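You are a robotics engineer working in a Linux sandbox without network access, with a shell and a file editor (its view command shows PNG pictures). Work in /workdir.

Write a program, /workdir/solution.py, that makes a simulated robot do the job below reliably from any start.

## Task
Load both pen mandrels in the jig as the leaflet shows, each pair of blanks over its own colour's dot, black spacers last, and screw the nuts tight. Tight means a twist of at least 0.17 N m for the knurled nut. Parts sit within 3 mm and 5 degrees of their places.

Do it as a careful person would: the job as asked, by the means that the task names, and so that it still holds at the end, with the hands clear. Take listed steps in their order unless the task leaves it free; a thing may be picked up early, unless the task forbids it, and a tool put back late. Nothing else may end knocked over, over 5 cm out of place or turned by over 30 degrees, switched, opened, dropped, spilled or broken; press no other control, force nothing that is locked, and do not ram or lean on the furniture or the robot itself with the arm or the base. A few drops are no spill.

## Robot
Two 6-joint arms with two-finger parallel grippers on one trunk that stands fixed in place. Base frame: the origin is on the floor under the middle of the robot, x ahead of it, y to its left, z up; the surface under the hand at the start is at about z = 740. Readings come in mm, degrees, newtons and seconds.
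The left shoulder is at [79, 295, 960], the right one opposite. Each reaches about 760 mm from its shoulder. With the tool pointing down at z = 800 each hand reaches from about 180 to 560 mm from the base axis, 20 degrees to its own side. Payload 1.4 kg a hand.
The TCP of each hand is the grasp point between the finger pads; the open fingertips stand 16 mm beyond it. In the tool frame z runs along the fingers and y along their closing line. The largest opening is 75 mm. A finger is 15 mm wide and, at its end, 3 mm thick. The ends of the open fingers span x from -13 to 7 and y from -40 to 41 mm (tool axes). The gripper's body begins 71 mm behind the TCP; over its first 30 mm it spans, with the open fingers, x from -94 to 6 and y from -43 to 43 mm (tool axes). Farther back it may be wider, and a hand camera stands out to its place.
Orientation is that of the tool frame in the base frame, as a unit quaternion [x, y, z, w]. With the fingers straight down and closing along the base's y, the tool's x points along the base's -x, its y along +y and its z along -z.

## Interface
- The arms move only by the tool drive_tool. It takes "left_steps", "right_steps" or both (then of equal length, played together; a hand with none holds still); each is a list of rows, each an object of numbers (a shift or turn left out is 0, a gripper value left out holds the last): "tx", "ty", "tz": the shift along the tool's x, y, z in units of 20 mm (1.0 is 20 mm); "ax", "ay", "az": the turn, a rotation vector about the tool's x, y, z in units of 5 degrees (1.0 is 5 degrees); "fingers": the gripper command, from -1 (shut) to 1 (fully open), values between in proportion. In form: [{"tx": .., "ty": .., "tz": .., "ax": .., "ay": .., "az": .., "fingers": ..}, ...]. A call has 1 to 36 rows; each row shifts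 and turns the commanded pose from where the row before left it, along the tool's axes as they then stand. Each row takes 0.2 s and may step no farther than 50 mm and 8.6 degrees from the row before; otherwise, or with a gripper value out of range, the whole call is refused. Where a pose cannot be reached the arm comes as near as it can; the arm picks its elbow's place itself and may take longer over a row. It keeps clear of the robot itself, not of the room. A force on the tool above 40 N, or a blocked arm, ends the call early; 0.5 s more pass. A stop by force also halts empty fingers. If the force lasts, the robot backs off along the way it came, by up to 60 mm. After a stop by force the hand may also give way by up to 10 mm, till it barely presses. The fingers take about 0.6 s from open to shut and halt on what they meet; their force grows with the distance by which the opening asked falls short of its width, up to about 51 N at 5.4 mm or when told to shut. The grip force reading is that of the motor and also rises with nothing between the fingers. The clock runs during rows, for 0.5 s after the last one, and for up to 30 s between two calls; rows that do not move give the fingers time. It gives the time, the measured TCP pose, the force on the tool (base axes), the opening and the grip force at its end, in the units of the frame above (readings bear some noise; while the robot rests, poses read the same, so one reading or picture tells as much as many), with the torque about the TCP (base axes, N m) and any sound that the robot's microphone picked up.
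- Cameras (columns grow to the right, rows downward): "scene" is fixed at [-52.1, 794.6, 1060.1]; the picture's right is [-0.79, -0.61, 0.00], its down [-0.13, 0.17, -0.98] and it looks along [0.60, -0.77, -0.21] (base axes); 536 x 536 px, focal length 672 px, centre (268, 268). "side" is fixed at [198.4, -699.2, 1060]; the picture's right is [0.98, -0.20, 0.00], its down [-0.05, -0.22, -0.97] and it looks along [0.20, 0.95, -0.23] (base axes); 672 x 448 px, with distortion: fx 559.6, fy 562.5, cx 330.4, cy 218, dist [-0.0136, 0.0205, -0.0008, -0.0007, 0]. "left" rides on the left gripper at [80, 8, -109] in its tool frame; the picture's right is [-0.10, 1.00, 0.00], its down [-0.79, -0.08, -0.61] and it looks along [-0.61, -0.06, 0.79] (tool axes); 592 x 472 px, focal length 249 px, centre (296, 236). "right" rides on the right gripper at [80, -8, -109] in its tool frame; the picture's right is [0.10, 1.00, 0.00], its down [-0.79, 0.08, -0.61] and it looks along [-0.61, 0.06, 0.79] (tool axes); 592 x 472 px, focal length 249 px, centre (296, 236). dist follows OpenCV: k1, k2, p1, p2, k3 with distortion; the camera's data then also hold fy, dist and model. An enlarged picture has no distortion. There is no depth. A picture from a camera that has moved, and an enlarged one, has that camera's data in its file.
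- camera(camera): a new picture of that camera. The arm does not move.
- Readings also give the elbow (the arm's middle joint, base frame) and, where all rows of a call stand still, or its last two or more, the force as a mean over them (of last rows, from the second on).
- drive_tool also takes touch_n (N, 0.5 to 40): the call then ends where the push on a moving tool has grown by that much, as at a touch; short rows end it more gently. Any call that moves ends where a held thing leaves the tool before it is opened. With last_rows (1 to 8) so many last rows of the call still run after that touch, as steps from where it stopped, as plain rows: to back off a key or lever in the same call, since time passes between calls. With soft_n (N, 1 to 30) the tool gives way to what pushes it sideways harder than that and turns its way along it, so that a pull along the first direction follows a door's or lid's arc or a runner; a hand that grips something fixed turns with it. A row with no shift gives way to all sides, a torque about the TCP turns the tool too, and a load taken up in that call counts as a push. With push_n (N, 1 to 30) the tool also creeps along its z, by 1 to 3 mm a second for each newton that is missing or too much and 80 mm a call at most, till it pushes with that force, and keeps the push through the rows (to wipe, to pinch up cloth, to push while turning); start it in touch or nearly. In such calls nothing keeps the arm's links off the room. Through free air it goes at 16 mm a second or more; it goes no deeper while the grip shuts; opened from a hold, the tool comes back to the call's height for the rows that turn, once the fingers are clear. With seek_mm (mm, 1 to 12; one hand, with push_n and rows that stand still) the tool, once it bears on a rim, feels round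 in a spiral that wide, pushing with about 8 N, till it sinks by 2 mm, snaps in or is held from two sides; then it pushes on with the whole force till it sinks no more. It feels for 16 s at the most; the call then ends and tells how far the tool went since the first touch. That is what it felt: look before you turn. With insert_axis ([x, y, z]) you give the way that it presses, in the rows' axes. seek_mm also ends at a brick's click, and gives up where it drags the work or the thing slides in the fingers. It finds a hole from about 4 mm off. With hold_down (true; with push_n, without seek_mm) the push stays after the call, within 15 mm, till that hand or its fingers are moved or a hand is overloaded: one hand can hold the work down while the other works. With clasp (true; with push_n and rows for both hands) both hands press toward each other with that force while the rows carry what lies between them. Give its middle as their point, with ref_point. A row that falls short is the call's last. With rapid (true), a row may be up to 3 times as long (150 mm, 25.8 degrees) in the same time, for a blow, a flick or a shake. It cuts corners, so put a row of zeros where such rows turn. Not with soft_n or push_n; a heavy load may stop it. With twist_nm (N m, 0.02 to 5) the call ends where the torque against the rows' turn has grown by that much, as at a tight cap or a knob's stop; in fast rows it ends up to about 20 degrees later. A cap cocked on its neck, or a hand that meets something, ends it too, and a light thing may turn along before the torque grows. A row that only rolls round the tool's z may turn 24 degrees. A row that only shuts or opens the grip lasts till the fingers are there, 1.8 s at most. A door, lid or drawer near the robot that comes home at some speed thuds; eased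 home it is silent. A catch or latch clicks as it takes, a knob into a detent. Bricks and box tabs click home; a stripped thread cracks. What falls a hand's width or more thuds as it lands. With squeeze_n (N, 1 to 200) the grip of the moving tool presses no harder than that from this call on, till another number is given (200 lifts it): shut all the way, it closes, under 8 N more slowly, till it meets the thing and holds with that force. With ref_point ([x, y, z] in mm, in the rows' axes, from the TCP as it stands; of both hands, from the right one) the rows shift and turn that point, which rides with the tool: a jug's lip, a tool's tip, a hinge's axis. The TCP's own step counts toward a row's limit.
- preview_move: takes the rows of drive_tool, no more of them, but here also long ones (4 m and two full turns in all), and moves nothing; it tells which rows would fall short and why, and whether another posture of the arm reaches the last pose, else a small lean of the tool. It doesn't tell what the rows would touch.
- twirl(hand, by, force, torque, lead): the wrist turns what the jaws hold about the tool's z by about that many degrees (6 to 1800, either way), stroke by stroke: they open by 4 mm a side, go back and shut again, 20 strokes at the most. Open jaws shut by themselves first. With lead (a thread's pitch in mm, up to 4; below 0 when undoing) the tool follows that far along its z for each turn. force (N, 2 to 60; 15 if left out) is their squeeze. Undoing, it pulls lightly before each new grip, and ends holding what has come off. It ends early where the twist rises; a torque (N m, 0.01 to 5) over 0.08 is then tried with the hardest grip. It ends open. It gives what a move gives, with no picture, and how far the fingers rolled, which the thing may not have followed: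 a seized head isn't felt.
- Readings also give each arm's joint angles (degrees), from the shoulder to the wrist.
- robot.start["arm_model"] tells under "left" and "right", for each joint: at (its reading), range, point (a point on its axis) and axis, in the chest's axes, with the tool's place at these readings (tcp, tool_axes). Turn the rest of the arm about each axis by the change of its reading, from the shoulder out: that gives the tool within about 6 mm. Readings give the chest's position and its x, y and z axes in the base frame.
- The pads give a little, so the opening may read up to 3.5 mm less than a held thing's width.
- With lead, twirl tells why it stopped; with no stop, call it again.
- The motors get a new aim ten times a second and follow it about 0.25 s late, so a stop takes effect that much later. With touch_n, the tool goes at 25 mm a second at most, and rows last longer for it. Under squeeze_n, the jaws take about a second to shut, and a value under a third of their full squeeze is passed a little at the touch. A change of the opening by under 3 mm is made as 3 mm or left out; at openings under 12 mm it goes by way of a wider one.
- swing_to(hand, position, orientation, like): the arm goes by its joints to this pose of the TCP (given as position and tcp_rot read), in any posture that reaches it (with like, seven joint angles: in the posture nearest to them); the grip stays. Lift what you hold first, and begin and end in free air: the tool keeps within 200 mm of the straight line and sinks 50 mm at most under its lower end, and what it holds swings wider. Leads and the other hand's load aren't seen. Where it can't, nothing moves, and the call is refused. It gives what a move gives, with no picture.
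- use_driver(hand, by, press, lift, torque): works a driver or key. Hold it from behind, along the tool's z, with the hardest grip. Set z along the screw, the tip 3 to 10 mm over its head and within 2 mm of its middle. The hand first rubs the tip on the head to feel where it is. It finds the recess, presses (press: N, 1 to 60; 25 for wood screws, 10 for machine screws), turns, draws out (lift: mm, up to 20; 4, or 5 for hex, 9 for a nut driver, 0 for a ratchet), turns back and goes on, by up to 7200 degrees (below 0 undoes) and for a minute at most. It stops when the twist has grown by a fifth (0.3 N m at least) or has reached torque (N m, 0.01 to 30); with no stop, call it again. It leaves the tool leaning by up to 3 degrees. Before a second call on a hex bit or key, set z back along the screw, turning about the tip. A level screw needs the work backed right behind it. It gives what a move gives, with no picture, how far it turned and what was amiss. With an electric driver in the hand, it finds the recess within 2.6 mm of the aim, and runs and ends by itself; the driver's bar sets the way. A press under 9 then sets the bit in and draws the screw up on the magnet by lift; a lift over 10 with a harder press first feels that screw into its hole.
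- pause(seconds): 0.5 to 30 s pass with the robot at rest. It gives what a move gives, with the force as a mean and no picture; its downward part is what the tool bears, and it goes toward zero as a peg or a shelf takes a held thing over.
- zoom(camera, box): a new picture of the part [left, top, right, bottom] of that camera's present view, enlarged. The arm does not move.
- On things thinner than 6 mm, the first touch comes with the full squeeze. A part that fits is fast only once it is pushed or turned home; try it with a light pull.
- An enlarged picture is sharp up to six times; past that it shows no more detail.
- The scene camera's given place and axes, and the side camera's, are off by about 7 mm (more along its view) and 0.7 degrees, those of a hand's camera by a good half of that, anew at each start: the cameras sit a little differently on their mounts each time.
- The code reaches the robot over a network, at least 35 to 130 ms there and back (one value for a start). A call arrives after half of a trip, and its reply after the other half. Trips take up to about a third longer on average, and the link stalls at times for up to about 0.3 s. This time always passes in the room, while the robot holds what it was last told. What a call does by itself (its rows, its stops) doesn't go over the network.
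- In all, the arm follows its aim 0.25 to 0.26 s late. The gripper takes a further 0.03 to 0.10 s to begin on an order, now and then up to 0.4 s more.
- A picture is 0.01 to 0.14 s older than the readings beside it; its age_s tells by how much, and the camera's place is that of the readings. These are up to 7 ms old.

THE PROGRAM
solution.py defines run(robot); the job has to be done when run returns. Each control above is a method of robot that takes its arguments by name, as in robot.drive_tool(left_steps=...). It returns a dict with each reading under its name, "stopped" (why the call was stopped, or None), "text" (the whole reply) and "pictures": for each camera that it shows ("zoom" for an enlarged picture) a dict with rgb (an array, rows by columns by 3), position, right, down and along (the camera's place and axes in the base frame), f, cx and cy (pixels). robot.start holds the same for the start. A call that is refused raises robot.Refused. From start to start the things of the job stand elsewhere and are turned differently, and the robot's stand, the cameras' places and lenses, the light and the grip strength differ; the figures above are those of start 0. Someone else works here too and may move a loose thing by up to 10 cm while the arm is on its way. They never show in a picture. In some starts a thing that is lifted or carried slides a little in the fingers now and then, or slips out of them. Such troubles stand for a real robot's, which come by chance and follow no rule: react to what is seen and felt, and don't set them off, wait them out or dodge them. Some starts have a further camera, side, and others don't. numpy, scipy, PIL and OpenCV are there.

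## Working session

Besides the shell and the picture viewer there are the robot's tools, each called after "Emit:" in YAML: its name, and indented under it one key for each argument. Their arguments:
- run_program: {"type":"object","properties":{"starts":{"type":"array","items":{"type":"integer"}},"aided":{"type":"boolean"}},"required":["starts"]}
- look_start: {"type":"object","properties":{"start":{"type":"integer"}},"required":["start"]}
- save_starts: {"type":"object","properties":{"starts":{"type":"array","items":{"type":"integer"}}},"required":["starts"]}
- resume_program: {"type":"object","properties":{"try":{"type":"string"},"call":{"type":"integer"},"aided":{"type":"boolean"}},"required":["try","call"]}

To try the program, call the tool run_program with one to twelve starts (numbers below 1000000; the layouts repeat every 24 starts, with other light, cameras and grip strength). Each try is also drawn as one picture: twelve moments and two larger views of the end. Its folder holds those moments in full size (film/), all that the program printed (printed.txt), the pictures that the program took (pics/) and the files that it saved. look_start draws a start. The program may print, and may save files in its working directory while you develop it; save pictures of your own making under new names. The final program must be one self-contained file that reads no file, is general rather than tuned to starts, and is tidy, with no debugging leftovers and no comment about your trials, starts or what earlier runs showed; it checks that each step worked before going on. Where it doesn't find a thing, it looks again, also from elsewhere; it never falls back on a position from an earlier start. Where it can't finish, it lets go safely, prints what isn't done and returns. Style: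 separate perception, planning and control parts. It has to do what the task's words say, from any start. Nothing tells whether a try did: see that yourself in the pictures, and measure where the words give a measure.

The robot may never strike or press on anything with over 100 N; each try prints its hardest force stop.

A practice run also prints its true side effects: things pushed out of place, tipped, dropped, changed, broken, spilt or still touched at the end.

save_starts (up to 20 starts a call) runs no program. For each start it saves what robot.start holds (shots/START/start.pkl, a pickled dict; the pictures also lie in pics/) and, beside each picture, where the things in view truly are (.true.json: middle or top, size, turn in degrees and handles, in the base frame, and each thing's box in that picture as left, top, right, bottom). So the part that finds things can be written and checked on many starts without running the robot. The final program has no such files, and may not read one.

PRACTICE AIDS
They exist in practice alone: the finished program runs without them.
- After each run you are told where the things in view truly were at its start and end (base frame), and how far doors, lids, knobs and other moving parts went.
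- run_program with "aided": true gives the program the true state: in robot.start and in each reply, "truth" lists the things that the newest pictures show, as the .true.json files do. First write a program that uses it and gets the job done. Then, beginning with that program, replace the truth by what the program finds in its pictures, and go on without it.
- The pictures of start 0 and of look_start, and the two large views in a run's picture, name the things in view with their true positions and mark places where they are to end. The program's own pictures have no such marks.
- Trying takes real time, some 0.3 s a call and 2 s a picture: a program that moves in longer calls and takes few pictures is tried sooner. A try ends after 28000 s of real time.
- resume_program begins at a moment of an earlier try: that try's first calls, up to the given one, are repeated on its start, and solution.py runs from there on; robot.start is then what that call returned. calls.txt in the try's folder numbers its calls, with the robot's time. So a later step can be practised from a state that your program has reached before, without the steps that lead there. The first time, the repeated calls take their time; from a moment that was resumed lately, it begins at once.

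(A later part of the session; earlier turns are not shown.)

```bash
cd /workdir; sed -n 1,330p src/d_planning.py
```

```text
# ======================================================================================
# Planning
# ======================================================================================

FAR = 60.0                                               # clearances count up to this


def finger_balls():
    """Balls (x, y, z, radius) that fill one finger; y counts from its inner face."""
    balls = []
    for z in (14, 10.5, 6, 0.5, -6, -14, -23, -33, -44, -56):
        radius = (3 + 0.3 * (16 - z)) / 2
        low, high = np.interp(z, [-56, -44, -23, 14], [-98, -84, -44, -6.5]) + 1.3 * radius, 6.5 - radius
        balls += [(x, radius, z, radius) for x in np.linspace(low, high, int((high - low) / radius / 1.6) + 2)]
    return np.array(balls)


FINGER_BALLS = finger_balls()
HAND_BALLS = np.array([(x, y, -75, 14) for x in (-83, -63, -44, -25, -5) for y in (-32, -11, 11, 32)]
                      + [(-80, 0, -96, 16)] + [(-43, 0, z, 31) for z in (-105, -130, -155, -178)]
                      + [(x, 0, -118, 9) for x in (0, 14, 28, 42, 56, 70)])
CAMERA_BALL = np.array([0, 0, -12, 19.0])                # in the camera's axes


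def prisms(body):
    """Rounded prisms (half x, half y, rounding, low, high) that bound a body."""
    if body.kind == "jig":
        return [(*JIG_HALF, 0, 0, JIG_HEIGHT), (*JIG_FOOT, 0, 0, FOOT_HEIGHT)]
    if body.kind == "rack":
        return [(*RACK_HALF, 0, 0, RACK_HEIGHT), (*RACK_FOOT, 0, 0, FOOT_HEIGHT)]
    if body.kind == "mandrel":
        return [(0, 0, SHANK_RADIUS, 0, SHANK), (0, 0, COLLAR_FLAT * 1.15, SHANK, COLLAR_TOP),
                (0, 0, ROD_RADIUS, COLLAR_TOP, MANDREL)]
    radius, height = PARTS[body.kind]
    return [(radius, radius, 0, 0, height) if body.kind in BLANKS else (0, 0, radius, 0, height)]


def block(low, high):
    """An upright box as a solid."""
    return pose_of(np.add(low, high) / 2, np.eye(3)), np.subtract(high, low) / 2, 0.0


def solids_of(body):
    berth = 2.5 * (body.kind in BLANKS)                  # a blank tips over easily
    return [(pose_of(body.point([0, 0, (low + high) / 2]), body.axes), np.array([x, y, (high - low) / 2 + berth]),
             rounding + berth) for x, y, rounding, low, high in prisms(body)]


def column(place, radius, height=75.0):
    return pose_of(place + height / 2 * UP, np.eye(3)), np.array([0, 0, height / 2]), radius


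def balls_of(body):
    """Balls that cover a body, in the frame that it is posed in."""
    balls = []
    for x, y, rounding, low, high in prisms(body):
        radius = np.hypot(x, y) + rounding
        inset = min(radius, (high - low) / 2)
        for z in np.linspace(low + inset, high - inset, int((high - low) / (radius + 6)) + 1):
            balls.append((*body.point([0, 0, z]), radius))
    return np.array(balls)


def hulls_of(body):
    """Sets of points whose hulls cover a body."""
    return [body.point(np.vstack([arc(np.hypot(x, y) + rounding + 1, z, 12)[:, :3] for z in (low - 0.5, high + 0.5)]))
            for x, y, rounding, low, high in prisms(body)]


def distances(points, solids):
    """From each point to the nearest solid."""
    flat = points.reshape(-1, 3)
    nearest = np.full(len(flat), 2 * FAR)
    columns = np.ascontiguousarray(flat.T)
    for pose, half, rounding in solids:
        bounds = np.abs(pose[:3, :3]) @ (half + [rounding, rounding, 0]) + 1.5 * FAR
        near = np.flatnonzero((np.abs(columns - pose[:3, 3:]) < bounds[:, None]).all(0))
        x, y, z = np.abs(pose[:3, :3].T @ (columns[:, near] - pose[:3, 3:])) - half[:, None]
        side = np.hypot(np.maximum(x, 0), np.maximum(y, 0)) + np.minimum(np.maximum(x, y), 0) - rounding
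        gap = np.hypot(np.maximum(side, 0), np.maximum(z, 0)) + np.minimum(np.maximum(side, z), 0)
        nearest[near] = np.minimum(nearest[near], gap)
    return nearest.reshape(points.shape[:-1])


class World:
    """What is known to be on the table."""
    STAND = [block((-200, -420, 770), (160, 420, 850))]
    UNSEEN = [block((AREA[0][0], -1000, TABLE), (1200, 1000, TABLE + RACK_SEAT + MANDREL + 5))]

    def __init__(self):
        self.bodies, self.jig, self.clutter = [], None, list(self.UNSEEN)
        self.stacks, self.spots, self.mishaps = [], None, []

    def solids(self, without=()):
        return self.STAND + self.clutter + [solid for body in self.bodies if body not in without
                                            for solid in solids_of(body)]

    def of_kind(self, *kinds):
        return [body for body in self.bodies if body.kind in kinds]

    def loose(self, *kinds):
        """Those that are not yet in the jig."""
        return [body for body in self.of_kind(*kinds) if not any(body in stack.bodies for stack in self.stacks)]

    def missing(self):
        """The kinds of which the map holds too few."""
        return [kind for kind, count in COUNTS.items() if len(self.of_kind(kind)) < count]

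    def misgivings(self, chain, poses):
        """What it costs to use tool poses like those at which a step has failed."""
        return sum(3.0 * (np.linalg.norm(difference(poses, pose) * TURN_WEIGHT, axis=-1) < 90)
                   for other, pose in self.mishaps if other is chain)

    def changed(self, without, added=()):
        other = copy(self)
        other.bodies = [body for body in self.bodies if body not in without] + list(added)
        return other

    def mark_spots(self):
        """Places to put a part down at: those amid the things that stand on the table."""
        known = np.array([body.at[:2] for body in self.bodies], np.float32)
        grid = np.stack(np.meshgrid(*[np.arange(*ends, 20.0) for ends in AREA], TABLE), -1).reshape(-1, 3)
        hull = cv2.convexHull(known)
        self.spots = grid[[cv2.pointPolygonTest(hull, (x, y), True) > 5 for x, y, _ in grid]]


def arm_balls(chain, joints, gap, load=None):
    """Centres and radii of balls that cover forearm, hand and load."""
    links = chain.links(joints)
    tool = links[..., 5, :, :] @ chain.tool
    camera = [*carried(chain.mount(), CAMERA_BALL[None, :3])[0], CAMERA_BALL[3]]
    balls = np.vstack([FINGER_BALLS, FINGER_BALLS * [1, -1, 1, 1], HAND_BALLS, camera] + ([balls_of(load)] if load else []))
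    sides = np.sign(balls[:, 1:2]) * (np.arange(len(balls)) < 2 * len(FINGER_BALLS))[:, None]
    centres = carried(tool, balls[:, :3]) + sides * (np.asarray(gap)[..., None] / 2 * tool[..., :3, 1])[..., None, :]
    elbow, wrist, knuckle, palm = np.moveaxis(chain.riding(links, chain.points)[..., 2:, :], -2, 0)
    limb = [wrist + share * (elbow - wrist) for share in (0, 0.17, 0.34, 0.5)] + [knuckle + (knuckle - palm) / 3]
    return np.concatenate([centres, np.stack(limb, -2)], -2), np.r_[balls[:, 3], [48] * len(limb)]


def clearance(chain, joints, solids, gap, load=None, table=True):
    """How far the arm, with this opening and load, stays from the solids and from the table."""
    centres, radii = arm_balls(chain, joints, gap, load)
    room = distances(centres, solids) - radii
    above = centres[..., 2] - radii - TABLE
    above[..., :0 if table else 2 * len(FINGER_BALLS)] = FAR
    return np.minimum(np.minimum(room, above).min(-1), FAR)


# ---- Ways through free air -------------------------------------------------------------

LEVERS = np.array([9.0, 9.0, 7.0, 4.5, 3.5, 2.5])        # mm that a degree of each joint may move the hand


def span(a, b):
    return np.linalg.norm((a - b) * LEVERS, axis=-1)


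def route(chain, start, goal, solids, gap, load=None, margin=22.0):
    """Joint poses from start to goal that keep the margin, or as much of it as their ends allow."""
    ends = clearance(chain, np.array([start, goal]), solids, gap, load)
    places = chain.pose(np.array([start, goal]))[:, :3, 3]

    def free(joints):
        away = np.linalg.norm(chain.pose(joints)[:, None, :3, 3] - places, axis=-1)
        return clearance(chain, joints, solids, gap, load) >= np.minimum(margin, (ends - 1.5 + 0.08 * away).min(1))

    def passable(a, b):
        return free(np.linspace(a, b, int(span(a, b) / 14) + 3)[1:-1]).all()

    def shortened(way):
        last = next(k for k in range(len(way) - 1, 0, -1) if k == 1 or passable(way[0], way[k]))
        return [way[0]] + (shortened(way[last:]) if last < len(way) - 1 else [way[last]])

    if passable(start, goal):
        return [start, goal]
    random = np.random.default_rng(0)
    for count in (300, 900):
        share = np.clip(random.uniform(-0.4, 1.4, (count, 1)), 0, 1)
        scatter = (random.normal(size=(count, 6)) - [0, 0.8, 0, 0, 0, 0]) * random.uniform(2, 28, (count, 1)) * [0.4, 1, 1, 0.4, 0.4, 0.3]
        scatter[:, 3] -= scatter[:, 1:3].sum(1) * random.uniform(0.5, 1, count)   # the hand keeps most of its lean
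        nodes = np.clip(start + share * (goal - start) + scatter, *chain.limits.T)
        nodes = np.vstack([start, goal, nodes[free(nodes)]])
        tightness = clearance(chain, nodes, solids, gap, load).clip(10) ** -2.0
        costs, checked = (span(nodes[:, None], nodes) ** 2 + 60 ** 2) * (tightness + tightness[:, None]), set()
        for _ in range(200):
            before = dijkstra(costs, indices=1, return_predecessors=True)[1]
            if before[0] < 0:
                break
            way = [0]
            while way[-1] != 1:
                way.append(before[way[-1]])
            barred = [pair for pair in zip(way, way[1:]) if pair not in checked and not passable(*nodes[list(pair)])]
            if not barred:
                return shortened(nodes[way])
            checked.update(zip(way, way[1:]))
            for a, b in barred:
                costs[a, b] = costs[b, a] = 0
    return None


def paced(way, step):
    """Joint poses along a way, at most step apart, easing in and out."""
    lengths = np.r_[0, np.cumsum([max(span(a, b), np.abs(a - b).sum() * step / 7.5) for a, b in zip(way, way[1:])])]
    marks = [0.0]
    while marks[-1] < lengths[-1] or len(marks) < 2:
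        corner = np.abs(lengths - marks[-1]).min()
        marks.append(min(lengths[-1], marks[-1] + min(step, step / 3 + corner / 2)))
    return np.stack([np.interp(marks[1:], lengths, column) for column in np.transpose(way)], -1)


# ---- Places to look from ---------------------------------------------------------------

def in_sight(chain, joints, points, solids):
    """How well each pose's wide view would show each point, from 0 to 1."""
    cameras = chain.pose(joints) @ chain.mount()
    rays = points - cameras[:, None, :3, 3]
    local, length = rays @ cameras[:, :3, :3], np.linalg.norm(rays, axis=-1)
    across, down = np.moveaxis(local[..., :2] / np.maximum(local[..., 2:], 1), -1, 0)
    quality = ((np.abs(across) < 1.08) & (down > -0.86) & (down < -0.2)
               & (rays[..., 2] < -0.42 * length)) * np.clip((620 - length) / 200, 0, 1)
    rows, columns = np.nonzero(quality)
    toward = rays[rows, columns] / rays[rows, columns][:, 2:]
    for rise in (12, 32, 55):
        quality[rows, columns] *= distances(points[columns] + rise * toward, solids) > 4
    return quality


def viewpoints(chain, world, count, lowest, tilts, random):
    """Random poses in free air, with the hand no lower than lowest and leaning within tilts."""
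    azimuth, reach = random.uniform(-85, 85, count), random.uniform(230, 600, count)
    places = chain.points[0] * [1, 1, 0] + heading(azimuth) * reach[:, None]
    places[:, 2] = random.uniform(lowest, 1060, count)
    axes = tool_axes(azimuth + random.normal(0, 22, count), random.uniform(*tilts, count),
                     random.normal(0, 1, count) * random.choice([10, 50], count))
    joints, reached = chain.solve(pose_of(places, axes), rounds=10)
    joints = joints[reached]
    return joints[clearance(chain, joints, world.solids(), FULL_GAP) > 28]


# ---- Grips and transfers ---------------------------------------------------------------

AZIMUTHS = np.arange(0.0, 360.0, 10.0)
STAND_OFF = 45.0                                         # from where the hand comes to a rod, and leaves it
EASY = 10.0                                              # transfers that cost less leave the hand ample room
JAW_ROOM = 6.0                                           # between each open finger and the thing


@dataclass(frozen=True)
class Grip:
    """The tool leans by tilt from a thing's axis; its point pinch lies on that axis at height."""
    tilt: float
    height: float
    pinch: tuple
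    cost: float = 0.0
    lean: float = 0.0                                    # sideways; the closing fingers tip the thing by as much
    askew: float = 0.0                                   # from the faces of a blank

    def tool(self, azimuth):
        """The tool's pose in the thing's axes."""
        axes = yawed(azimuth + self.askew) @ turned([self.lean, 0, 0]) @ tool_axes(0, self.tilt)
        return pose_of(self.height * UP - axes @ self.pinch, axes)


def grips_for(body):
    """The grips with which a thing can be fitted."""
    if body.kind == "mandrel":
        return [Grip(tilt, height, (-1, 0, 3), abs(tilt - 62) / 10 + (height - 105) / 40)
                for tilt in (57, 62, 68, 75) for height in (105, 135)]
    if body.kind in BLANKS:
        return [Grip(tilt, height, (0, 0, 7), abs(tilt - 48) / 8 + (height - 30) / 10)
                for tilt, height in ((30, 30), (37, 30), (43, 30), (48, 30), (52, 38), (43, 38), (57, 42))]
    return [Grip(tilt, 8.2 + 1.5 * (body.kind == "spacer"), (1.5, 0, 12), abs(tilt - 45) / 8) for tilt in (25, 32, 39, 45, 49)]


def relay_grips(body):
    """The grips with which a part can be moved to a better place."""
    tilts = (4, 15, 25, 32, 39, 45)
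    if body.kind in BLANKS:
        return [Grip(tilt, 38, (0, 0, 7), abs(lean) / 3 + 3 * (askew != 0), lean, askew) for tilt in tilts
                for lean, askew in ((0, 0), (10, 0), (-10, 0), (0, 22), (0, 45), (0, -22))]
    return [Grip(tilt, min(body.height - 3.3, height) + tilt / 90 + abs(lean) / 9, (1.5, 0, 12),
                 abs(lean) / 5 + (height - 8) / 4, lean)
            for tilt in tilts for lean in (0, 10, -10, 20, -20) for height in (8, 14)[:1 + (body.kind == "spacer")]]


WRENCH_GRIPS = [Grip(tilt, 5.5, (-2, 0, 5), abs(tilt - 45) / 10) for tilt in (39, 45, 52, 60)]


def width_of(body, askew=0.0):
    """How far a body keeps the fingers apart."""
    across = np.abs(heading(askew)).sum()
    return 2 * across * (ROD_RADIUS if body.kind == "mandrel" else PARTS[body.kind][0])


def forward(poses):
    """The level direction in which the fingers point."""
    return unit(np.cross(poses[..., :3, 1], UP))


def slack_of(chain, joints):
    return np.minimum(joints - chain.limits[:, 0], chain.limits[:, 1] - joints).min(-1)


def stance_costs(chain, poses, stages, solids, gaps):
    """What it costs to work at each tool pose, by way of stages (back, up, least room); inf if barred."""
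    costs, rows = np.zeros(poses.shape[:-2]), np.ones(poses.shape[:-2], bool)
    joints, gaps = chain.guess(poses), np.broadcast_to(gaps, costs.shape)
    for back, up, least in stages:
        joints[rows], reached = chain.solve(shifted(poses[rows], up * UP - back * forward(poses[rows])), joints[rows], 10)
        rows[rows] = reached
        if not rows.any():
            break
        room = clearance(chain, joints[rows], solids, gaps[rows], table=False)
        slack = slack_of(chain, joints[rows])
        costs[rows] += 6 / np.clip(room - least + 1, 0.1, 14) + 3 / (np.minimum(slack, 15) + 1)
        rows[rows] = (room > least) & (slack > 1)
        if not rows.any():
            break
    stretch = np.maximum(level_distance(poses[..., :3, 3], chain.points[0]) - 500, 0) / 90
    return np.where(rows, costs + (np.abs(joints[..., 4] - 90) / 45) ** 2 + stretch ** 2, np.inf)


def hidden_share(chain, poses, body, solids):
    """How much of a part the solids hide from the camera at each tool pose."""
    eyes = (poses @ chain.mount())[..., None, :3, 3]
    radius, height = PARTS[body.kind]
    marks = body.point(np.vstack([arc(radius, z, 4)[:, :3] for z in (1, height / 2, height)]))
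    shares = np.linspace(0.05, 0.85, 18)[:, None, None, None, None]
    return (distances(marks + shares * (eyes - marks), solids) < 2).any(0).mean(-1)
```

```bash
cd /workdir; sed -n 330,600p src/d_planning.py
```

```text
    return (distances(marks + shares * (eyes - marks), solids) < 2).any(0).mean(-1)


def hover_height(body, grip):
    """How far above its grip the hand first stops."""
    return body.height - grip.height + 22


def pick_costs(chain, world, body, grips):
    """Costs of taking a body up, or of putting it down, by grip and azimuth."""
    solids, costs = world.solids([body]), np.full((len(grips), len(AZIMUTHS)), np.inf)
    columns = AZIMUTHS % (90 if body.kind in BLANKS else 10) == 0
    poses = body.pose @ np.array([grip.tool(AZIMUTHS[columns]) for grip in grips])
    if body.kind == "mandrel":
        stages, hidden = ((0, 0, 8), (STAND_OFF, 0, 8), (0, RACK_HEIGHT, 8)), 0.0
    else:
        high = np.array([hover_height(body, grip) for grip in grips])
        stages = ((0, 0, 2.5), (0, high.max() / 2, 2.5), (0, high.max(), 5))
        hidden = hidden_share(chain, shifted(poses, high[:, None, None] * UP), body, solids)
        hidden = np.where(hidden > 0.3, np.inf, 10 * hidden) + 2 * hidden_share(chain, poses, body, solids)
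    gaps = np.c_[[width_of(body, grip.askew) + 2 * JAW_ROOM for grip in grips]]
    costs[:, columns] = stance_costs(chain, poses, stages, solids, gaps) + hidden + world.misgivings(chain, poses)
    return costs + np.c_[[grip.cost for grip in grips]]


def clockwise_runs(costs):
    """For how many azimuths in a row, clockwise from each, the costs stay low."""
    return np.cumprod([np.roll(costs < 9, k, -1) for k in range(16)], 0).sum(0)


def fit_costs(chain, world, body, grips, stack):
    """Costs of fitting a body at its place in the jig, by grip and by azimuth from the jig's x."""
    poses = pose_of(stack.entry(body), world.jig.axes) @ np.array([grip.tool(AZIMUTHS) for grip in grips])
    depth = min(stack.entry(body)[2] - stack.seat(body)[2], 80)
    solids = world.solids((body, *stack.bodies))
    stages = ((0, 32, 10), (0, 0, 10), (0, -depth / 2, 8), (0, -depth, 6), (STAND_OFF, -depth, 8))
    costs = stance_costs(chain, poses, stages, solids, width_of(body) + 2 * JAW_ROOM) + world.misgivings(chain, poses)
    if body.kind in BLANKS:
        costs += 6 * (AZIMUTHS % 90 > 0) + np.abs(wrap(AZIMUTHS, 90)) / 10
    if body.kind == "nut":                               # its first turn should be a long one
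        steps = clockwise_runs(costs)
        costs = np.where(steps > 4, costs / 2 + (16 - steps) / 3, np.inf)
    return costs


def feeling_round(radius):
    """Level offsets to try in turn: none at first, then round a circle."""
    return [np.zeros(3), *(radius * heading(np.array([180.0, 0, 90, 270, 135, 315, 45, 225])))]


def free_depth(arm, pose, most, world):
    """How far the hand can sink from a pose, with a rod between its fingers."""
    depths = np.arange(most, 0, -2.0)[::-1]
    joints, reached = arm.chain.solve(shifted(pose, -np.outer(depths, UP)), arm.joints)
    free = reached & (clearance(arm.chain, joints, world.solids(), arm.gap + 8) > 3.5)
    return depths[np.cumprod(free) > 0].max(initial=0.0)


def free_turn(arm, pose, centre, solids):
    """How far the hand can swing from a pose, clockwise round the upright through centre."""
    angles = -np.arange(3.0, 160, 3)
    joints, reached = arm.chain.solve(swung(pose, centre, angles))
    free = (reached & (slack_of(arm.chain, joints) > 2) & (np.abs(joints[:, 4] - 90) < 60)
            & (clearance(arm.chain, joints, solids, 50) > 8))
    return angles[np.cumprod(free) > 0].min(initial=0.0)


def best_wrench(arms, world, stack):
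    """The arm, grip and azimuth from which a nut on its rod can be turned farthest at a stroke."""
    nut, options = stack.bodies[-1], []
    poses = pose_of(nut.at, np.eye(3)) @ np.array([grip.tool(AZIMUTHS) for grip in WRENCH_GRIPS])
    for arm in arms:
        costs = stance_costs(arm.chain, poses, ((0, 0, 8), (0, -8, 8), (STAND_OFF, 0, 8)), world.solids(stack.bodies), 50)
        costs = costs / 3 - clockwise_runs(costs) + np.c_[[grip.cost for grip in WRENCH_GRIPS]]
        grip, azimuth = np.unravel_index(costs.argmin(), costs.shape)
        options.append((costs.min(), arm, WRENCH_GRIPS[grip], AZIMUTHS[azimuth]))
    return min(options, key=lambda option: option[0])[1:]


class Stack:
    """One socket of the jig and what stands in it, from the mandrel up."""

    def __init__(self, jig, side):
        self.colour, self.bodies = jig.colours[side > 0], []
        self.socket, self.tight = jig.point([0, side * SOCKET_OFFSET, JIG_HEIGHT]), False

    @property
    def needs(self):
        """The kind of thing that comes next; None when all are on."""
        kind = (*ORDER, None)[len(self.bodies)]
        return self.colour if kind == "blank" else kind

    @property
    def filled(self):
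        """How high up the mandrel its parts reach."""
        return FIRST_SEAT + sum(part.height for part in self.bodies[1:])

    def shift(self, change):
        for body in self.bodies:
            body.at = body.at + change

    def entry(self, body):
        """Where the body's lower face meets the socket or the rod."""
        return self.bodies[0].top if self.bodies and body.kind != "mandrel" else self.socket

    def seat(self, body):
        if body.kind == "mandrel":
            return self.socket - (SHANK + SOCKET_DEPTH) * UP
        return self.bodies[0].point(self.filled * UP)


@dataclass(eq=False)
class Transfer:
    """One arm takes a body with a grip and brings it to a stack, or to a spot on the table."""
    arm: object
    body: Body
    grip: Grip
    taking: float                                        # azimuths, in the body's and in the goal's axes
    leaving: float
    goal: object
    cost: float


def best_transfer(arm, body, grips, taking, leaving, goal):
    """The cheapest pairing of the costs of taking a body and of leaving it."""
    costs = taking[:, :, None] + leaving[:, None, :]
    if body.kind == "mandrel":                           # its hexagon has to meet the socket's
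        costs = costs + np.where((AZIMUTHS[:, None] - AZIMUTHS - HEX_TURN) % 60 == 0, 0, np.inf)
    grip, first, second = np.unravel_index(costs.argmin(), costs.shape)
    return Transfer(arm, body, grips[grip], AZIMUTHS[first], AZIMUTHS[second], goal, costs.min())


def cheapest(transfers):
    return min((each for each in transfers if each and each.cost < np.inf), key=lambda each: each.cost, default=None)


def direct_transfer(arms, world, bodies, stack):
    """The best way to bring one of the bodies to the stack in one go; None if there is none."""
    options = []
    for arm, body in product(arms, bodies):
        grips = grips_for(body)
        taking = pick_costs(arm.chain, world, body, grips)
        if np.isfinite(taking).any():
            options.append(best_transfer(arm, body, grips, taking, fit_costs(arm.chain, world, body, grips, stack), stack))
    return cheapest(options)


def within_reach(arms, world, body, most=np.inf):
    """Whether a hand can take a part up at less than this cost."""
    return any(pick_costs(arm.chain, world, body, grips).min() < most
               for grips in (grips_for(body), relay_grips(body)) for arm in arms)


def relay(arms, world, body, suits):
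    """A way to move a part to a free spot, where suits(world, part) holds; None if there is none."""
    grips, ways = relay_grips(body), []
    for arm in arms:
        taking = pick_costs(arm.chain, world, body, grips)
        best = [k for k in np.argsort(taking.min(1))[:6] if taking[k].min() < np.inf]
        ways += [(arm, [grips[k] for k in best], taking[best])] * bool(best)
    room = distances(world.spots + 8 * UP, world.solids([body]))
    order = np.argsort(level_distance(world.spots, world.jig.point([-140, 0, 0])) / 8 - np.minimum(room, 70))
    found = []
    for spot in world.spots[order][room[order] > 30][:80 * bool(ways)]:
        if any(level_distance(spot, option.goal.at) < 35 for option in found):
            continue
        for yaw in (0, 30, -30) if body.kind in BLANKS else (0,):
            moved = replace(body, at=spot, axes=yawed(world.jig.yaw + yaw))
            after = world.changed([body], [moved])
            option = cheapest(best_transfer(arm, body, grips, taking,
                                            pick_costs(arm.chain, after, moved, [replace(grip, lean=0) for grip in grips]), moved)
                              for arm, grips, taking in ways)
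            if option and suits(after, moved):
                found.append(option)
                break
        if len(found) > 2:
            break
    return cheapest(found)


def blockers_of(arms, world, body):
    """The fewest neighbours that keep the hands from a part; none if moving them would not help."""
    blockers = sorted((other for other in world.loose(*PARTS) if other is not body and level_distance(other.at, body.at) < 190),
                      key=lambda other: -level_distance(other.at, body.at))
    if within_reach(arms, world, body) or not within_reach(arms, world.changed(blockers), body):
        return []
    for other in list(blockers):
        if within_reach(arms, world.changed([each for each in blockers if each is not other]), body):
            blockers.remove(other)
    return blockers


def clear_way(arms, world, body, depth=1):
    """A way to move one of the neighbours that keep the hands from a part."""
    blockers = blockers_of(arms, world, body)
    option = cheapest(relay(arms, world, other, lambda after, _: within_reach(arms, after.changed(blockers), body))
                      for other in blockers)
    return option or cheapest(clear_way(arms, world, other, depth - 1) for other in blockers if depth)


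def suiting(arms, stacks, most):
    """A test of whether a part can be taken to one of the stacks at less than this cost."""
    def suits(world, part):
        direct = cheapest(direct_transfer(arms, world, [part], stack) for stack in stacks)
        return direct is not None and direct.cost < most
    return suits


def bring_out(arms, world, bodies, stacks):
    """A step toward having one of these parts where it can be taken to one of the stacks."""
    for most in (EASY, np.inf):
        option = cheapest(relay(arms, world, body, suiting(arms, stacks, most)) for body in bodies)
        if option:
            return option
    return cheapest(clear_way(arms, world, body) for body in bodies)


def shut_in(arms, world):
    """The parts that the hands could hardly get at with the mandrels in the jig, and the stacks as they then are."""
    later = world.changed(world.loose("mandrel", *PARTS))
    stacks = [copy(stack) for stack in world.stacks]
    for stack in stacks:
        mandrel = Body("mandrel", np.zeros(3))
        stack.bodies = [replace(mandrel, at=stack.seat(mandrel))]
        later.clutter = later.clutter + [column(stack.socket, 18, MANDREL - SHANK)]
    return [part for part in world.loose(*PARTS) if not within_reach(arms, later, part, 8)], stacks


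def next_transfer(arms, world):
    """What to move next, going through the leaflet's steps on both mandrels in turn."""
    level = min(len(stack.bodies) for stack in world.stacks)
    stacks = [stack for stack in world.stacks if len(stack.bodies) == level]
    if not any(stack.bodies for stack in world.stacks):
        parts, later = shut_in(arms, world)
        for part in parts:
            early = bring_out(arms, world, [part], later)
            if early:
                return early
    option = cheapest(direct_transfer(arms, world, world.loose(stack.needs), stack) for stack in stacks)
    if option is None and level > 0:
        return cheapest(bring_out(arms, world, world.loose(stack.needs), [stack]) for stack in stacks)
    if level > 0 and option.cost > EASY + 1:
        detour = relay(arms, world, option.body, suiting(arms, [option.goal], EASY))
        return detour if detour and detour.cost + 3 < option.cost else option
    return option
```

```bash
cd /workdir; sed -n 1,350p src/b_perception.py
```

```text
# ======================================================================================
# Perception
# ======================================================================================

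def sample(image, pixels):
    """The image's values at any array of pixel places; zero outside of it."""
    flat = pixels.reshape(-1, 2).astype(np.float32)
    count = len(flat)
    width = max(1, min(count, 4096))
    padded = np.zeros((count + -count % width, 2), np.float32)
    padded[:count] = flat
    values = cv2.remap(image, padded.reshape(-1, width, 2), None, cv2.INTER_LINEAR)
    return values.reshape(len(padded), -1)[:count].reshape(pixels.shape[:-1] + image.shape[2:])


class Edges:
    """Strength and direction of the colour edges in an image."""

    def __init__(self, rgb, mask):
        self.colour = cv2.GaussianBlur(np.log(rgb.astype(np.float32) + 20), (0, 0), 1.0)
        across = cv2.Sobel(self.colour, -1, 1, 0, scale=1 / 8)
        down = cv2.Sobel(self.colour, -1, 0, 1, scale=1 / 8)
        add = np.ones((1, 3), np.float32)
        xx, yy, xy = (cv2.transform(p, add) for p in (across * across, down * down, across * down))
        self.tensor = np.dstack([xx, yy, xy])
        self.noise = float(max(6 * np.median((xx + yy)[::5, ::5]), 2e-4))
        self.direction = np.dstack([xx - yy, 2 * xy]) / (xx + yy + self.noise)[..., None]
        if mask is not None:
            self.direction[mask > 0] = 0

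    def agreement(self, pixels, normals):
        """Near 1 where an edge runs across the normal, near 0 on plain or jumbled ground."""
        seen, x, y = sample(self.direction, pixels), normals[..., 0], normals[..., 1]
        return seen[..., 0] * (x * x - y * y) + seen[..., 1] * 2 * x * y

    def nearest(self, pixels, normals, reach):
        """How far along each normal the next edge lies, and how clear it is."""
        steps = np.arange(-reach, reach + 0.01, 0.5)
        tensor = sample(self.tensor, pixels[:, None] + normals[:, None] * steps[:, None])
        x, y = normals[:, :1], normals[:, 1:]
        slope = np.sqrt(np.maximum(0, tensor[..., 0] * x * x + tensor[..., 1] * y * y
                                   + 2 * tensor[..., 2] * x * y))
        peaks = np.zeros_like(slope)
        inner = slope[:, 1:-1]
        peaks[:, 1:-1] = inner * ((inner >= slope[:, :-2]) & (inner > slope[:, 2:]))
        merit = peaks / (peaks + 2 * self.noise ** 0.5) * np.exp(-0.85 * (steps / reach) ** 2)
        best, rows = np.clip(merit.argmax(1), 1, len(steps) - 2), np.arange(len(pixels))
        a, b, c = (slope[rows, best + k] for k in (-1, 0, 1))
        between = np.clip(0.5 * (a - c) / np.minimum(a - 2 * b + c, -1e-9), -1, 1)
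        power = peaks[rows, best] ** 2
        return steps[best] + 0.5 * between, power / (power + self.noise)


class View:
    """A picture with the pose of its camera; `mask` is set where the hand hides the scene."""

    def __init__(self, picture):
        self.rgb = np.asarray(picture["rgb"])
        self.focal = picture["f"]
        self.centre = np.array([picture["cx"], picture["cy"]]) - 0.5
        self.pose = pose_of(picture["position"],
                            turned(turn_of(np.c_[picture["right"], picture["down"], picture["along"]])))
        self.mask = None

    eye = property(lambda self: self.pose[:3, 3])
    axes = property(lambda self: self.pose[:3, :3])
    size = property(lambda self: np.array(self.rgb.shape[1::-1]))

    @cached_property
    def edges(self):
        return Edges(self.rgb, self.mask)

    def forget(self):
        self.__dict__.pop("edges", None)

    def cut(self, points, border=25):
        """The part of the view round these points; None if few of them are in it."""
        shown = self.shows(points)
        if shown.mean() < 0.3:
            return None
        pixels = self.project(points[shown])
        low = np.maximum(pixels.min(0) - border, 0).astype(int)
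        window = tuple(slice(low[k], int(pixels[:, k].max() + border)) for k in (1, 0))
        part = copy(self)
        part.forget()
        part.rgb, part.centre = self.rgb[window], self.centre - low
        part.mask = None if self.mask is None else self.mask[window].copy()
        return part

    def reduced(self, share):
        """The same view with fewer pixels."""
        small, size = copy(self), np.round(self.size * share).astype(int)
        small.forget()
        small.rgb = cv2.resize(self.rgb, size, interpolation=cv2.INTER_AREA)
        small.mask = None if self.mask is None else cv2.resize(self.mask, size, interpolation=cv2.INTER_AREA)
        small.focal, small.centre = self.focal * size[0] / self.size[0], (self.centre + 0.5) * size / self.size - 0.5
        return small

    def hide(self, points):
        """Mask what lies behind the hull of these points."""
        if self.mask is None:
            self.mask = np.zeros(self.rgb.shape[:2], np.uint8)
        if self.depth(points).min() > 10:
            cv2.fillConvexPoly(self.mask, cv2.convexHull(self.project(points).astype(np.int32)), 255)

    def depth(self, points):
        return (points - self.eye) @ self.axes[:, 2]

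    def project(self, points):
        local = (points - self.eye) @ self.axes
        return self.centre + self.focal * local[..., :2] / np.maximum(local[..., 2:], 1.0)

    def ray(self, pixels):
        slope = (np.asarray(pixels, float) - self.centre) / self.focal
        return np.concatenate([slope, np.ones_like(slope[..., :1])], -1) @ self.axes.T

    def at_height(self, pixels, height):
        ray = self.ray(pixels)
        return self.eye + ray * (height - self.eye[2]) / np.minimum(ray[..., 2:], -1e-3)

    def open_at(self, pixels):
        inside = ((pixels > 2) & (pixels < self.size - 3)).all(-1)
        return inside if self.mask is None else inside & (sample(self.mask, pixels) == 0)

    def shows(self, points):
        return self.open_at(self.project(points)) & (self.depth(points) > 20)

    def trace(self, points, tangents):
        """Pixels and normals of a contour."""
        pixels = self.project(points)
        along = unit(self.project(points + 0.05 * tangents) - pixels)
        return pixels, np.stack([-along[..., 1], along[..., 0]], -1)


# ---- Contours: points with tangents in a thing's own axes, as seen from an eye ---------

def arc(radius, height, count, middle=0.0, half=180.0, centre=(0.0, 0.0)):
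    angle = np.radians(middle + half * (2 * (np.arange(count) + 0.5) / count - 1))
    cos, sin = np.cos(angle), np.sin(angle)
    return np.c_[centre[0] + radius * cos, centre[1] + radius * sin, np.full(count, height),
                 -sin, cos, np.zeros(count)]


def line(start, end, count):
    start, way = np.array(start, float), np.subtract(end, start)
    share = (np.arange(count)[:, None] + 0.5) / count
    return np.c_[start + way * share, np.tile(unit(way), (count, 1))]


def flanks(radius, low, high, eye, count):
    """The two lines that bound a cylinder."""
    half = np.arccos(min(1.0, radius / np.hypot(*eye[:2])))
    angles = np.arctan2(eye[1], eye[0]) + np.array([-half, half])
    return [line([x, y, low], [x, y, high], count)
            for x, y in zip(radius * np.cos(angles), radius * np.sin(angles))]


def polygon(flat, sides, centre=(0.0, 0.0)):
    """Corners of a regular polygon that has a side facing along y."""
    angle = np.pi / 2 + (np.arange(sides) + 0.5) * 2 * np.pi / sides
    return centre + np.c_[np.cos(angle), np.sin(angle)] * flat / np.cos(np.pi / sides)


def prism(corners, low, high, eye, count, upright, rounding=0.0):
    """The visible rims and the bounding edges of a prism."""
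    following = np.roll(corners, -1, 0)
    way = following - corners
    facing = (eye[0] - corners[:, 0]) * way[:, 1] - (eye[1] - corners[:, 1]) * way[:, 0] > 0
    lines = []
    for i, (a, b) in enumerate(zip(corners, following)):
        lines += [line([*a, z], [*b, z], count)
                  for z, exposed in ((high, eye[2] > high), (low, eye[2] < low))
                  if exposed or facing[i]]
        if facing[i] != facing[i - 1]:
            a = a - rounding * unit(a)
            lines.append(line([*a, low], [*a, high], upright))
    return lines


def rims(profile, eye, count):
    """The edges of a turned shape that face the eye; its profile runs outward, up and inward."""
    faces, lines = unit(np.diff(profile, axis=0)), []
    for corner, pair in zip(profile[1:], zip(faces, faces[1:])):
        ring = arc(*corner, count)
        sight = unit(eye - ring[:, :3])
        outward = sight[:, 0] * ring[:, 4] - sight[:, 1] * ring[:, 3]
        lines.append(ring[np.maximum(*[rise * outward - run * sight[:, 2] for run, rise in pair]) > 0.03])
    return lines


def outer_lines(profile, eye, count):
    """The lines that bound a slender turned shape on both sides."""
    side = unit(np.cross(UP, eye))
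    return [line(sign * r * side + low * UP, sign * s * side + high * UP, count)
            for (r, low), (s, high) in zip(profile, profile[1:]) for sign in (-1, 1)]


def outline(corners, eye, spacing):
    """The lines that bound a convex shape."""
    rays = corners - eye
    ahead = unit(rays.mean(0))
    flat = rays @ np.linalg.svd(ahead[None])[2][1:].T / (rays @ ahead)[:, None]
    ring = corners[cv2.convexHull(flat.astype(np.float32), returnPoints=False).ravel()]
    counts = (np.linalg.norm(np.roll(ring, -1, 0) - ring, axis=1) / spacing).astype(int)
    return [line(a, b, count) for a, b, count in zip(ring, np.roll(ring, -1, 0), counts) if count > 1]


def part_contour(kind, eye, detail):
    radius, height = PARTS[kind]
    toward = bearing(eye)
    if kind in BLANKS and detail > 2:
        side, end = BLANK_CHAMFERS
        section = np.array([(x * a, y * b) for x, y in product((1, -1), repeat=2)
                            for a, b in ((radius, radius - side), (radius - side, radius))])
        lines = outline(np.vstack([np.c_[section * (1 - inset / radius), np.full(8, z)] for inset, z
                                   in ((end, 0), (0, end), (0, height - end), (end, height))]), eye, 1.3)
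    elif kind in BLANKS:
        lines = prism(polygon(radius, 4), 0.1, height - 0.1, eye, 4 * detail, 9 * detail, 0.4)
    elif detail > 2:
        inner, low, high = radius - CHAMFERS[kind], CHAMFERS[kind], height - CHAMFERS[kind]
        lines = flanks(radius, low, high, eye, 4 * detail) + rims(
            [(0, 0), (inner, 0), (radius, low), (radius, high), (inner, height), (0, height)], eye, 16 * detail)
    else:
        half = np.degrees(np.arccos(min(1.0, radius / np.hypot(*eye[:2]))))
        lines = flanks(radius, 0.5, height - 0.5, eye, 4 * detail)
        for z, exposed in ((height - 0.15, eye[2] > height), (0.15, eye[2] < 0)):
            lines.append(arc(radius - 0.15, z, 20 * detail) if exposed
                         else arc(radius - 0.15, z, 10 * detail, toward, half))
    for z, inward in ((height, -0.85), (0.0, 0.85)):
        steepness = (z - eye[2]) * np.sign(inward) / np.hypot(*eye[:2])
        if steepness > 0.04 and detail == 1:
            lines.append(arc((BORE + BORE_MOUTH) / 2, z + inward / 2, 8))
        elif steepness > 0.04:
            lines += [arc(BORE_MOUTH, z, 6 * detail)] + [arc(BORE, z + inward, 3 * detail, toward + 180, 70)] * int(steepness > 0.2)
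    return lines


def tip_contour(eye, detail, bare):
    """The upper end of a mandrel, down to the height bare."""
    shoulder = MANDREL - THREAD
    thread = [(3.0 if k % 2 else 2.47, MANDREL - 1.1 - k * PITCH / 2) for k in range(28, -1, -1)]
    lines = outer_lines(thread, eye, 1) + outer_lines([thread[-1], (1.92, MANDREL)], eye, detail)
    lines += rims([thread[-1], (1.92, MANDREL), (0, MANDREL)], eye, 6 * detail)
    lines.append(arc(ROD_RADIUS, shoulder, 5 * detail, bearing(eye), 70))
    if bare < shoulder - 3:
        lines += flanks(ROD_RADIUS, bare, shoulder, eye, int((shoulder - bare) * detail / 3))
    return lines


def raised_contour(eye, detail, kind, low):
    """A part that sits on a mandrel from the height low on."""
    return [edge + np.r_[low * UP, 0, 0, 0] for edge in part_contour(kind, eye - low * UP, detail)]


def collar_contour(eye, detail, sunk=0.0):
    """A mandrel's hexagon, less what is sunk in a socket, with a piece of its rod."""
    corners, lines = polygon(COLLAR_FLAT, 6), flanks(ROD_RADIUS, COLLAR_TOP + 2, COLLAR_TOP + 24, eye, 5 * detail)
    lines += [edge for edge in prism(corners, SHANK + 0.5 + sunk, COLLAR_TOP - 2, eye, 2 * detail, 6 * detail)
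              if not sunk or edge[-1, 2] > SHANK + 1 + sunk]
    return lines + [edge for edge in prism(corners * 0.84, COLLAR_TOP - 0.1, COLLAR_TOP, eye, 2 * detail, 1)
                    if len(edge) > 1 and edge[0, 2] > COLLAR_TOP - 0.05]


def shank_contour(eye, detail):
    """A mandrel's hexagon and the taper under it."""
    return (collar_contour(eye, detail) + [arc(SHANK_END, 0.3, 6 * detail, bearing(eye), 80)]
            + outer_lines([(SHANK_END, 1), (SHANK_RADIUS - 0.1, SHANK - 5)], eye, 10 * detail))


def socket_contour(eye, detail):
    """The chamfered mouth of a socket, with its dot."""
    lines = [arc(DOT_RADIUS, 0, 10 * detail, centre=(-DOT_OFFSET, 0))]
    for flat, z in ((SOCKET_MOUTH, 0.0), (SOCKET_MOUTH - 2, -2.0)):
        corners = polygon(flat, 6)
        lines += [line([*a, z], [*b, z], 3 * detail) for a, b in zip(corners, np.roll(corners, -1, 0))
                  if z == 0 or unit(a + b) @ unit(eye[:2]) < -0.3]
    return lines


def jig_contour(eye, detail):
    x, y = JIG_HALF
    z = JIG_HEIGHT - 0.8
    lines = [line([s * x, 4 - y, z], [s * x, y - 4, z], 12 * detail) for s in (-1, 1)]
    for side in (-1, 1):
        lines.append(line([4 - x, side * y, z], [x - 4, side * y, z], 6 * detail))
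        lines.append(arc(DOT_RADIUS, JIG_HEIGHT, 12 * detail, centre=(-DOT_OFFSET, side * SOCKET_OFFSET)))
        corners = polygon(SOCKET_MOUTH, 6, np.array([0, side * SOCKET_OFFSET]))
        lines += [line([*a, JIG_HEIGHT], [*b, JIG_HEIGHT], 2 * detail)
                  for a, b in zip(corners, np.roll(corners, -1, 0))]
    return lines


def whole(body, eye, detail):
    if body.kind == "jig":
        return jig_contour(eye, detail)
    if body.kind == "socket":
        return socket_contour(eye, detail)
    if body.kind == "mandrel":
        return flanks(ROD_RADIUS, COLLAR_TOP + 3, MANDREL - THREAD, eye, 12 * detail)
    return part_contour(body.kind, eye, detail)


def contour(body, eye, detail=1):
    """Points and tangents, in the base frame, of the edges that a body shows to an eye."""
    eye = body.local(eye)
    lines = np.vstack(body.feature(eye, detail) if body.feature else whole(body, eye, detail))
    return body.point(lines[:, :3]), lines[:, 3:] @ body.axes.T


# ---- Matching contours with pictures ---------------------------------------------------

def match(body, view, detail=1, least=0.6):
    """How well the picture shows the body's contour; None if too little of it is in view."""
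    points, tangents = contour(body, view.eye, detail)
    shown = view.shows(points)
    if shown.mean() < least:
        return None
    return float(view.edges.agreement(*view.trace(points, tangents))[shown].mean())


def fit(body, views, spread, reaches=(4, 3, 2, 2), detail=2):
    """Move a body so that its contour lies on the edges in the views.

    spread tells how far the pose may be off: three shifts and three turns about its middle.
    """
    spread = np.maximum(np.array(spread, float), 1e-4)
    moved = np.zeros(6)
    for reach in reaches:
        slopes, gaps, weights = [np.zeros((0, 6))], [[]], [[]]
        for view in views:
            points, tangents = contour(body, view.eye, detail)
            shown = view.shows(points)
            if shown.sum() < 6:
                continue
            points = points[shown]
            pixels, normals = view.trace(points, tangents[shown])
            gap, weight = view.edges.nearest(pixels, normals, reach)
            local = (points - view.eye) @ view.axes
            inward = -(normals * local[:, :2]).sum(1) / local[:, 2]
            shift = (np.c_[normals, inward] * view.focal / local[:, 2:]) @ view.axes.T
            slopes.append(np.c_[shift, np.radians(np.cross(points - body.middle, shift))])
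            gaps.append(gap)
            weights.append(weight)
        slope, gap, weight = np.vstack(slopes), np.concatenate(gaps), np.concatenate(weights)
        step = np.zeros(6)
        for scale in (reach, reach / 2, reach / 3, reach / 3):
            trust = 0.3 * weight / (1 + ((gap - slope @ step) / scale) ** 2)
            step = np.linalg.solve((slope.T * trust) @ slope + np.diag(spread ** -2.0),
                                   (slope.T * trust) @ gap - moved / spread ** 2)
```

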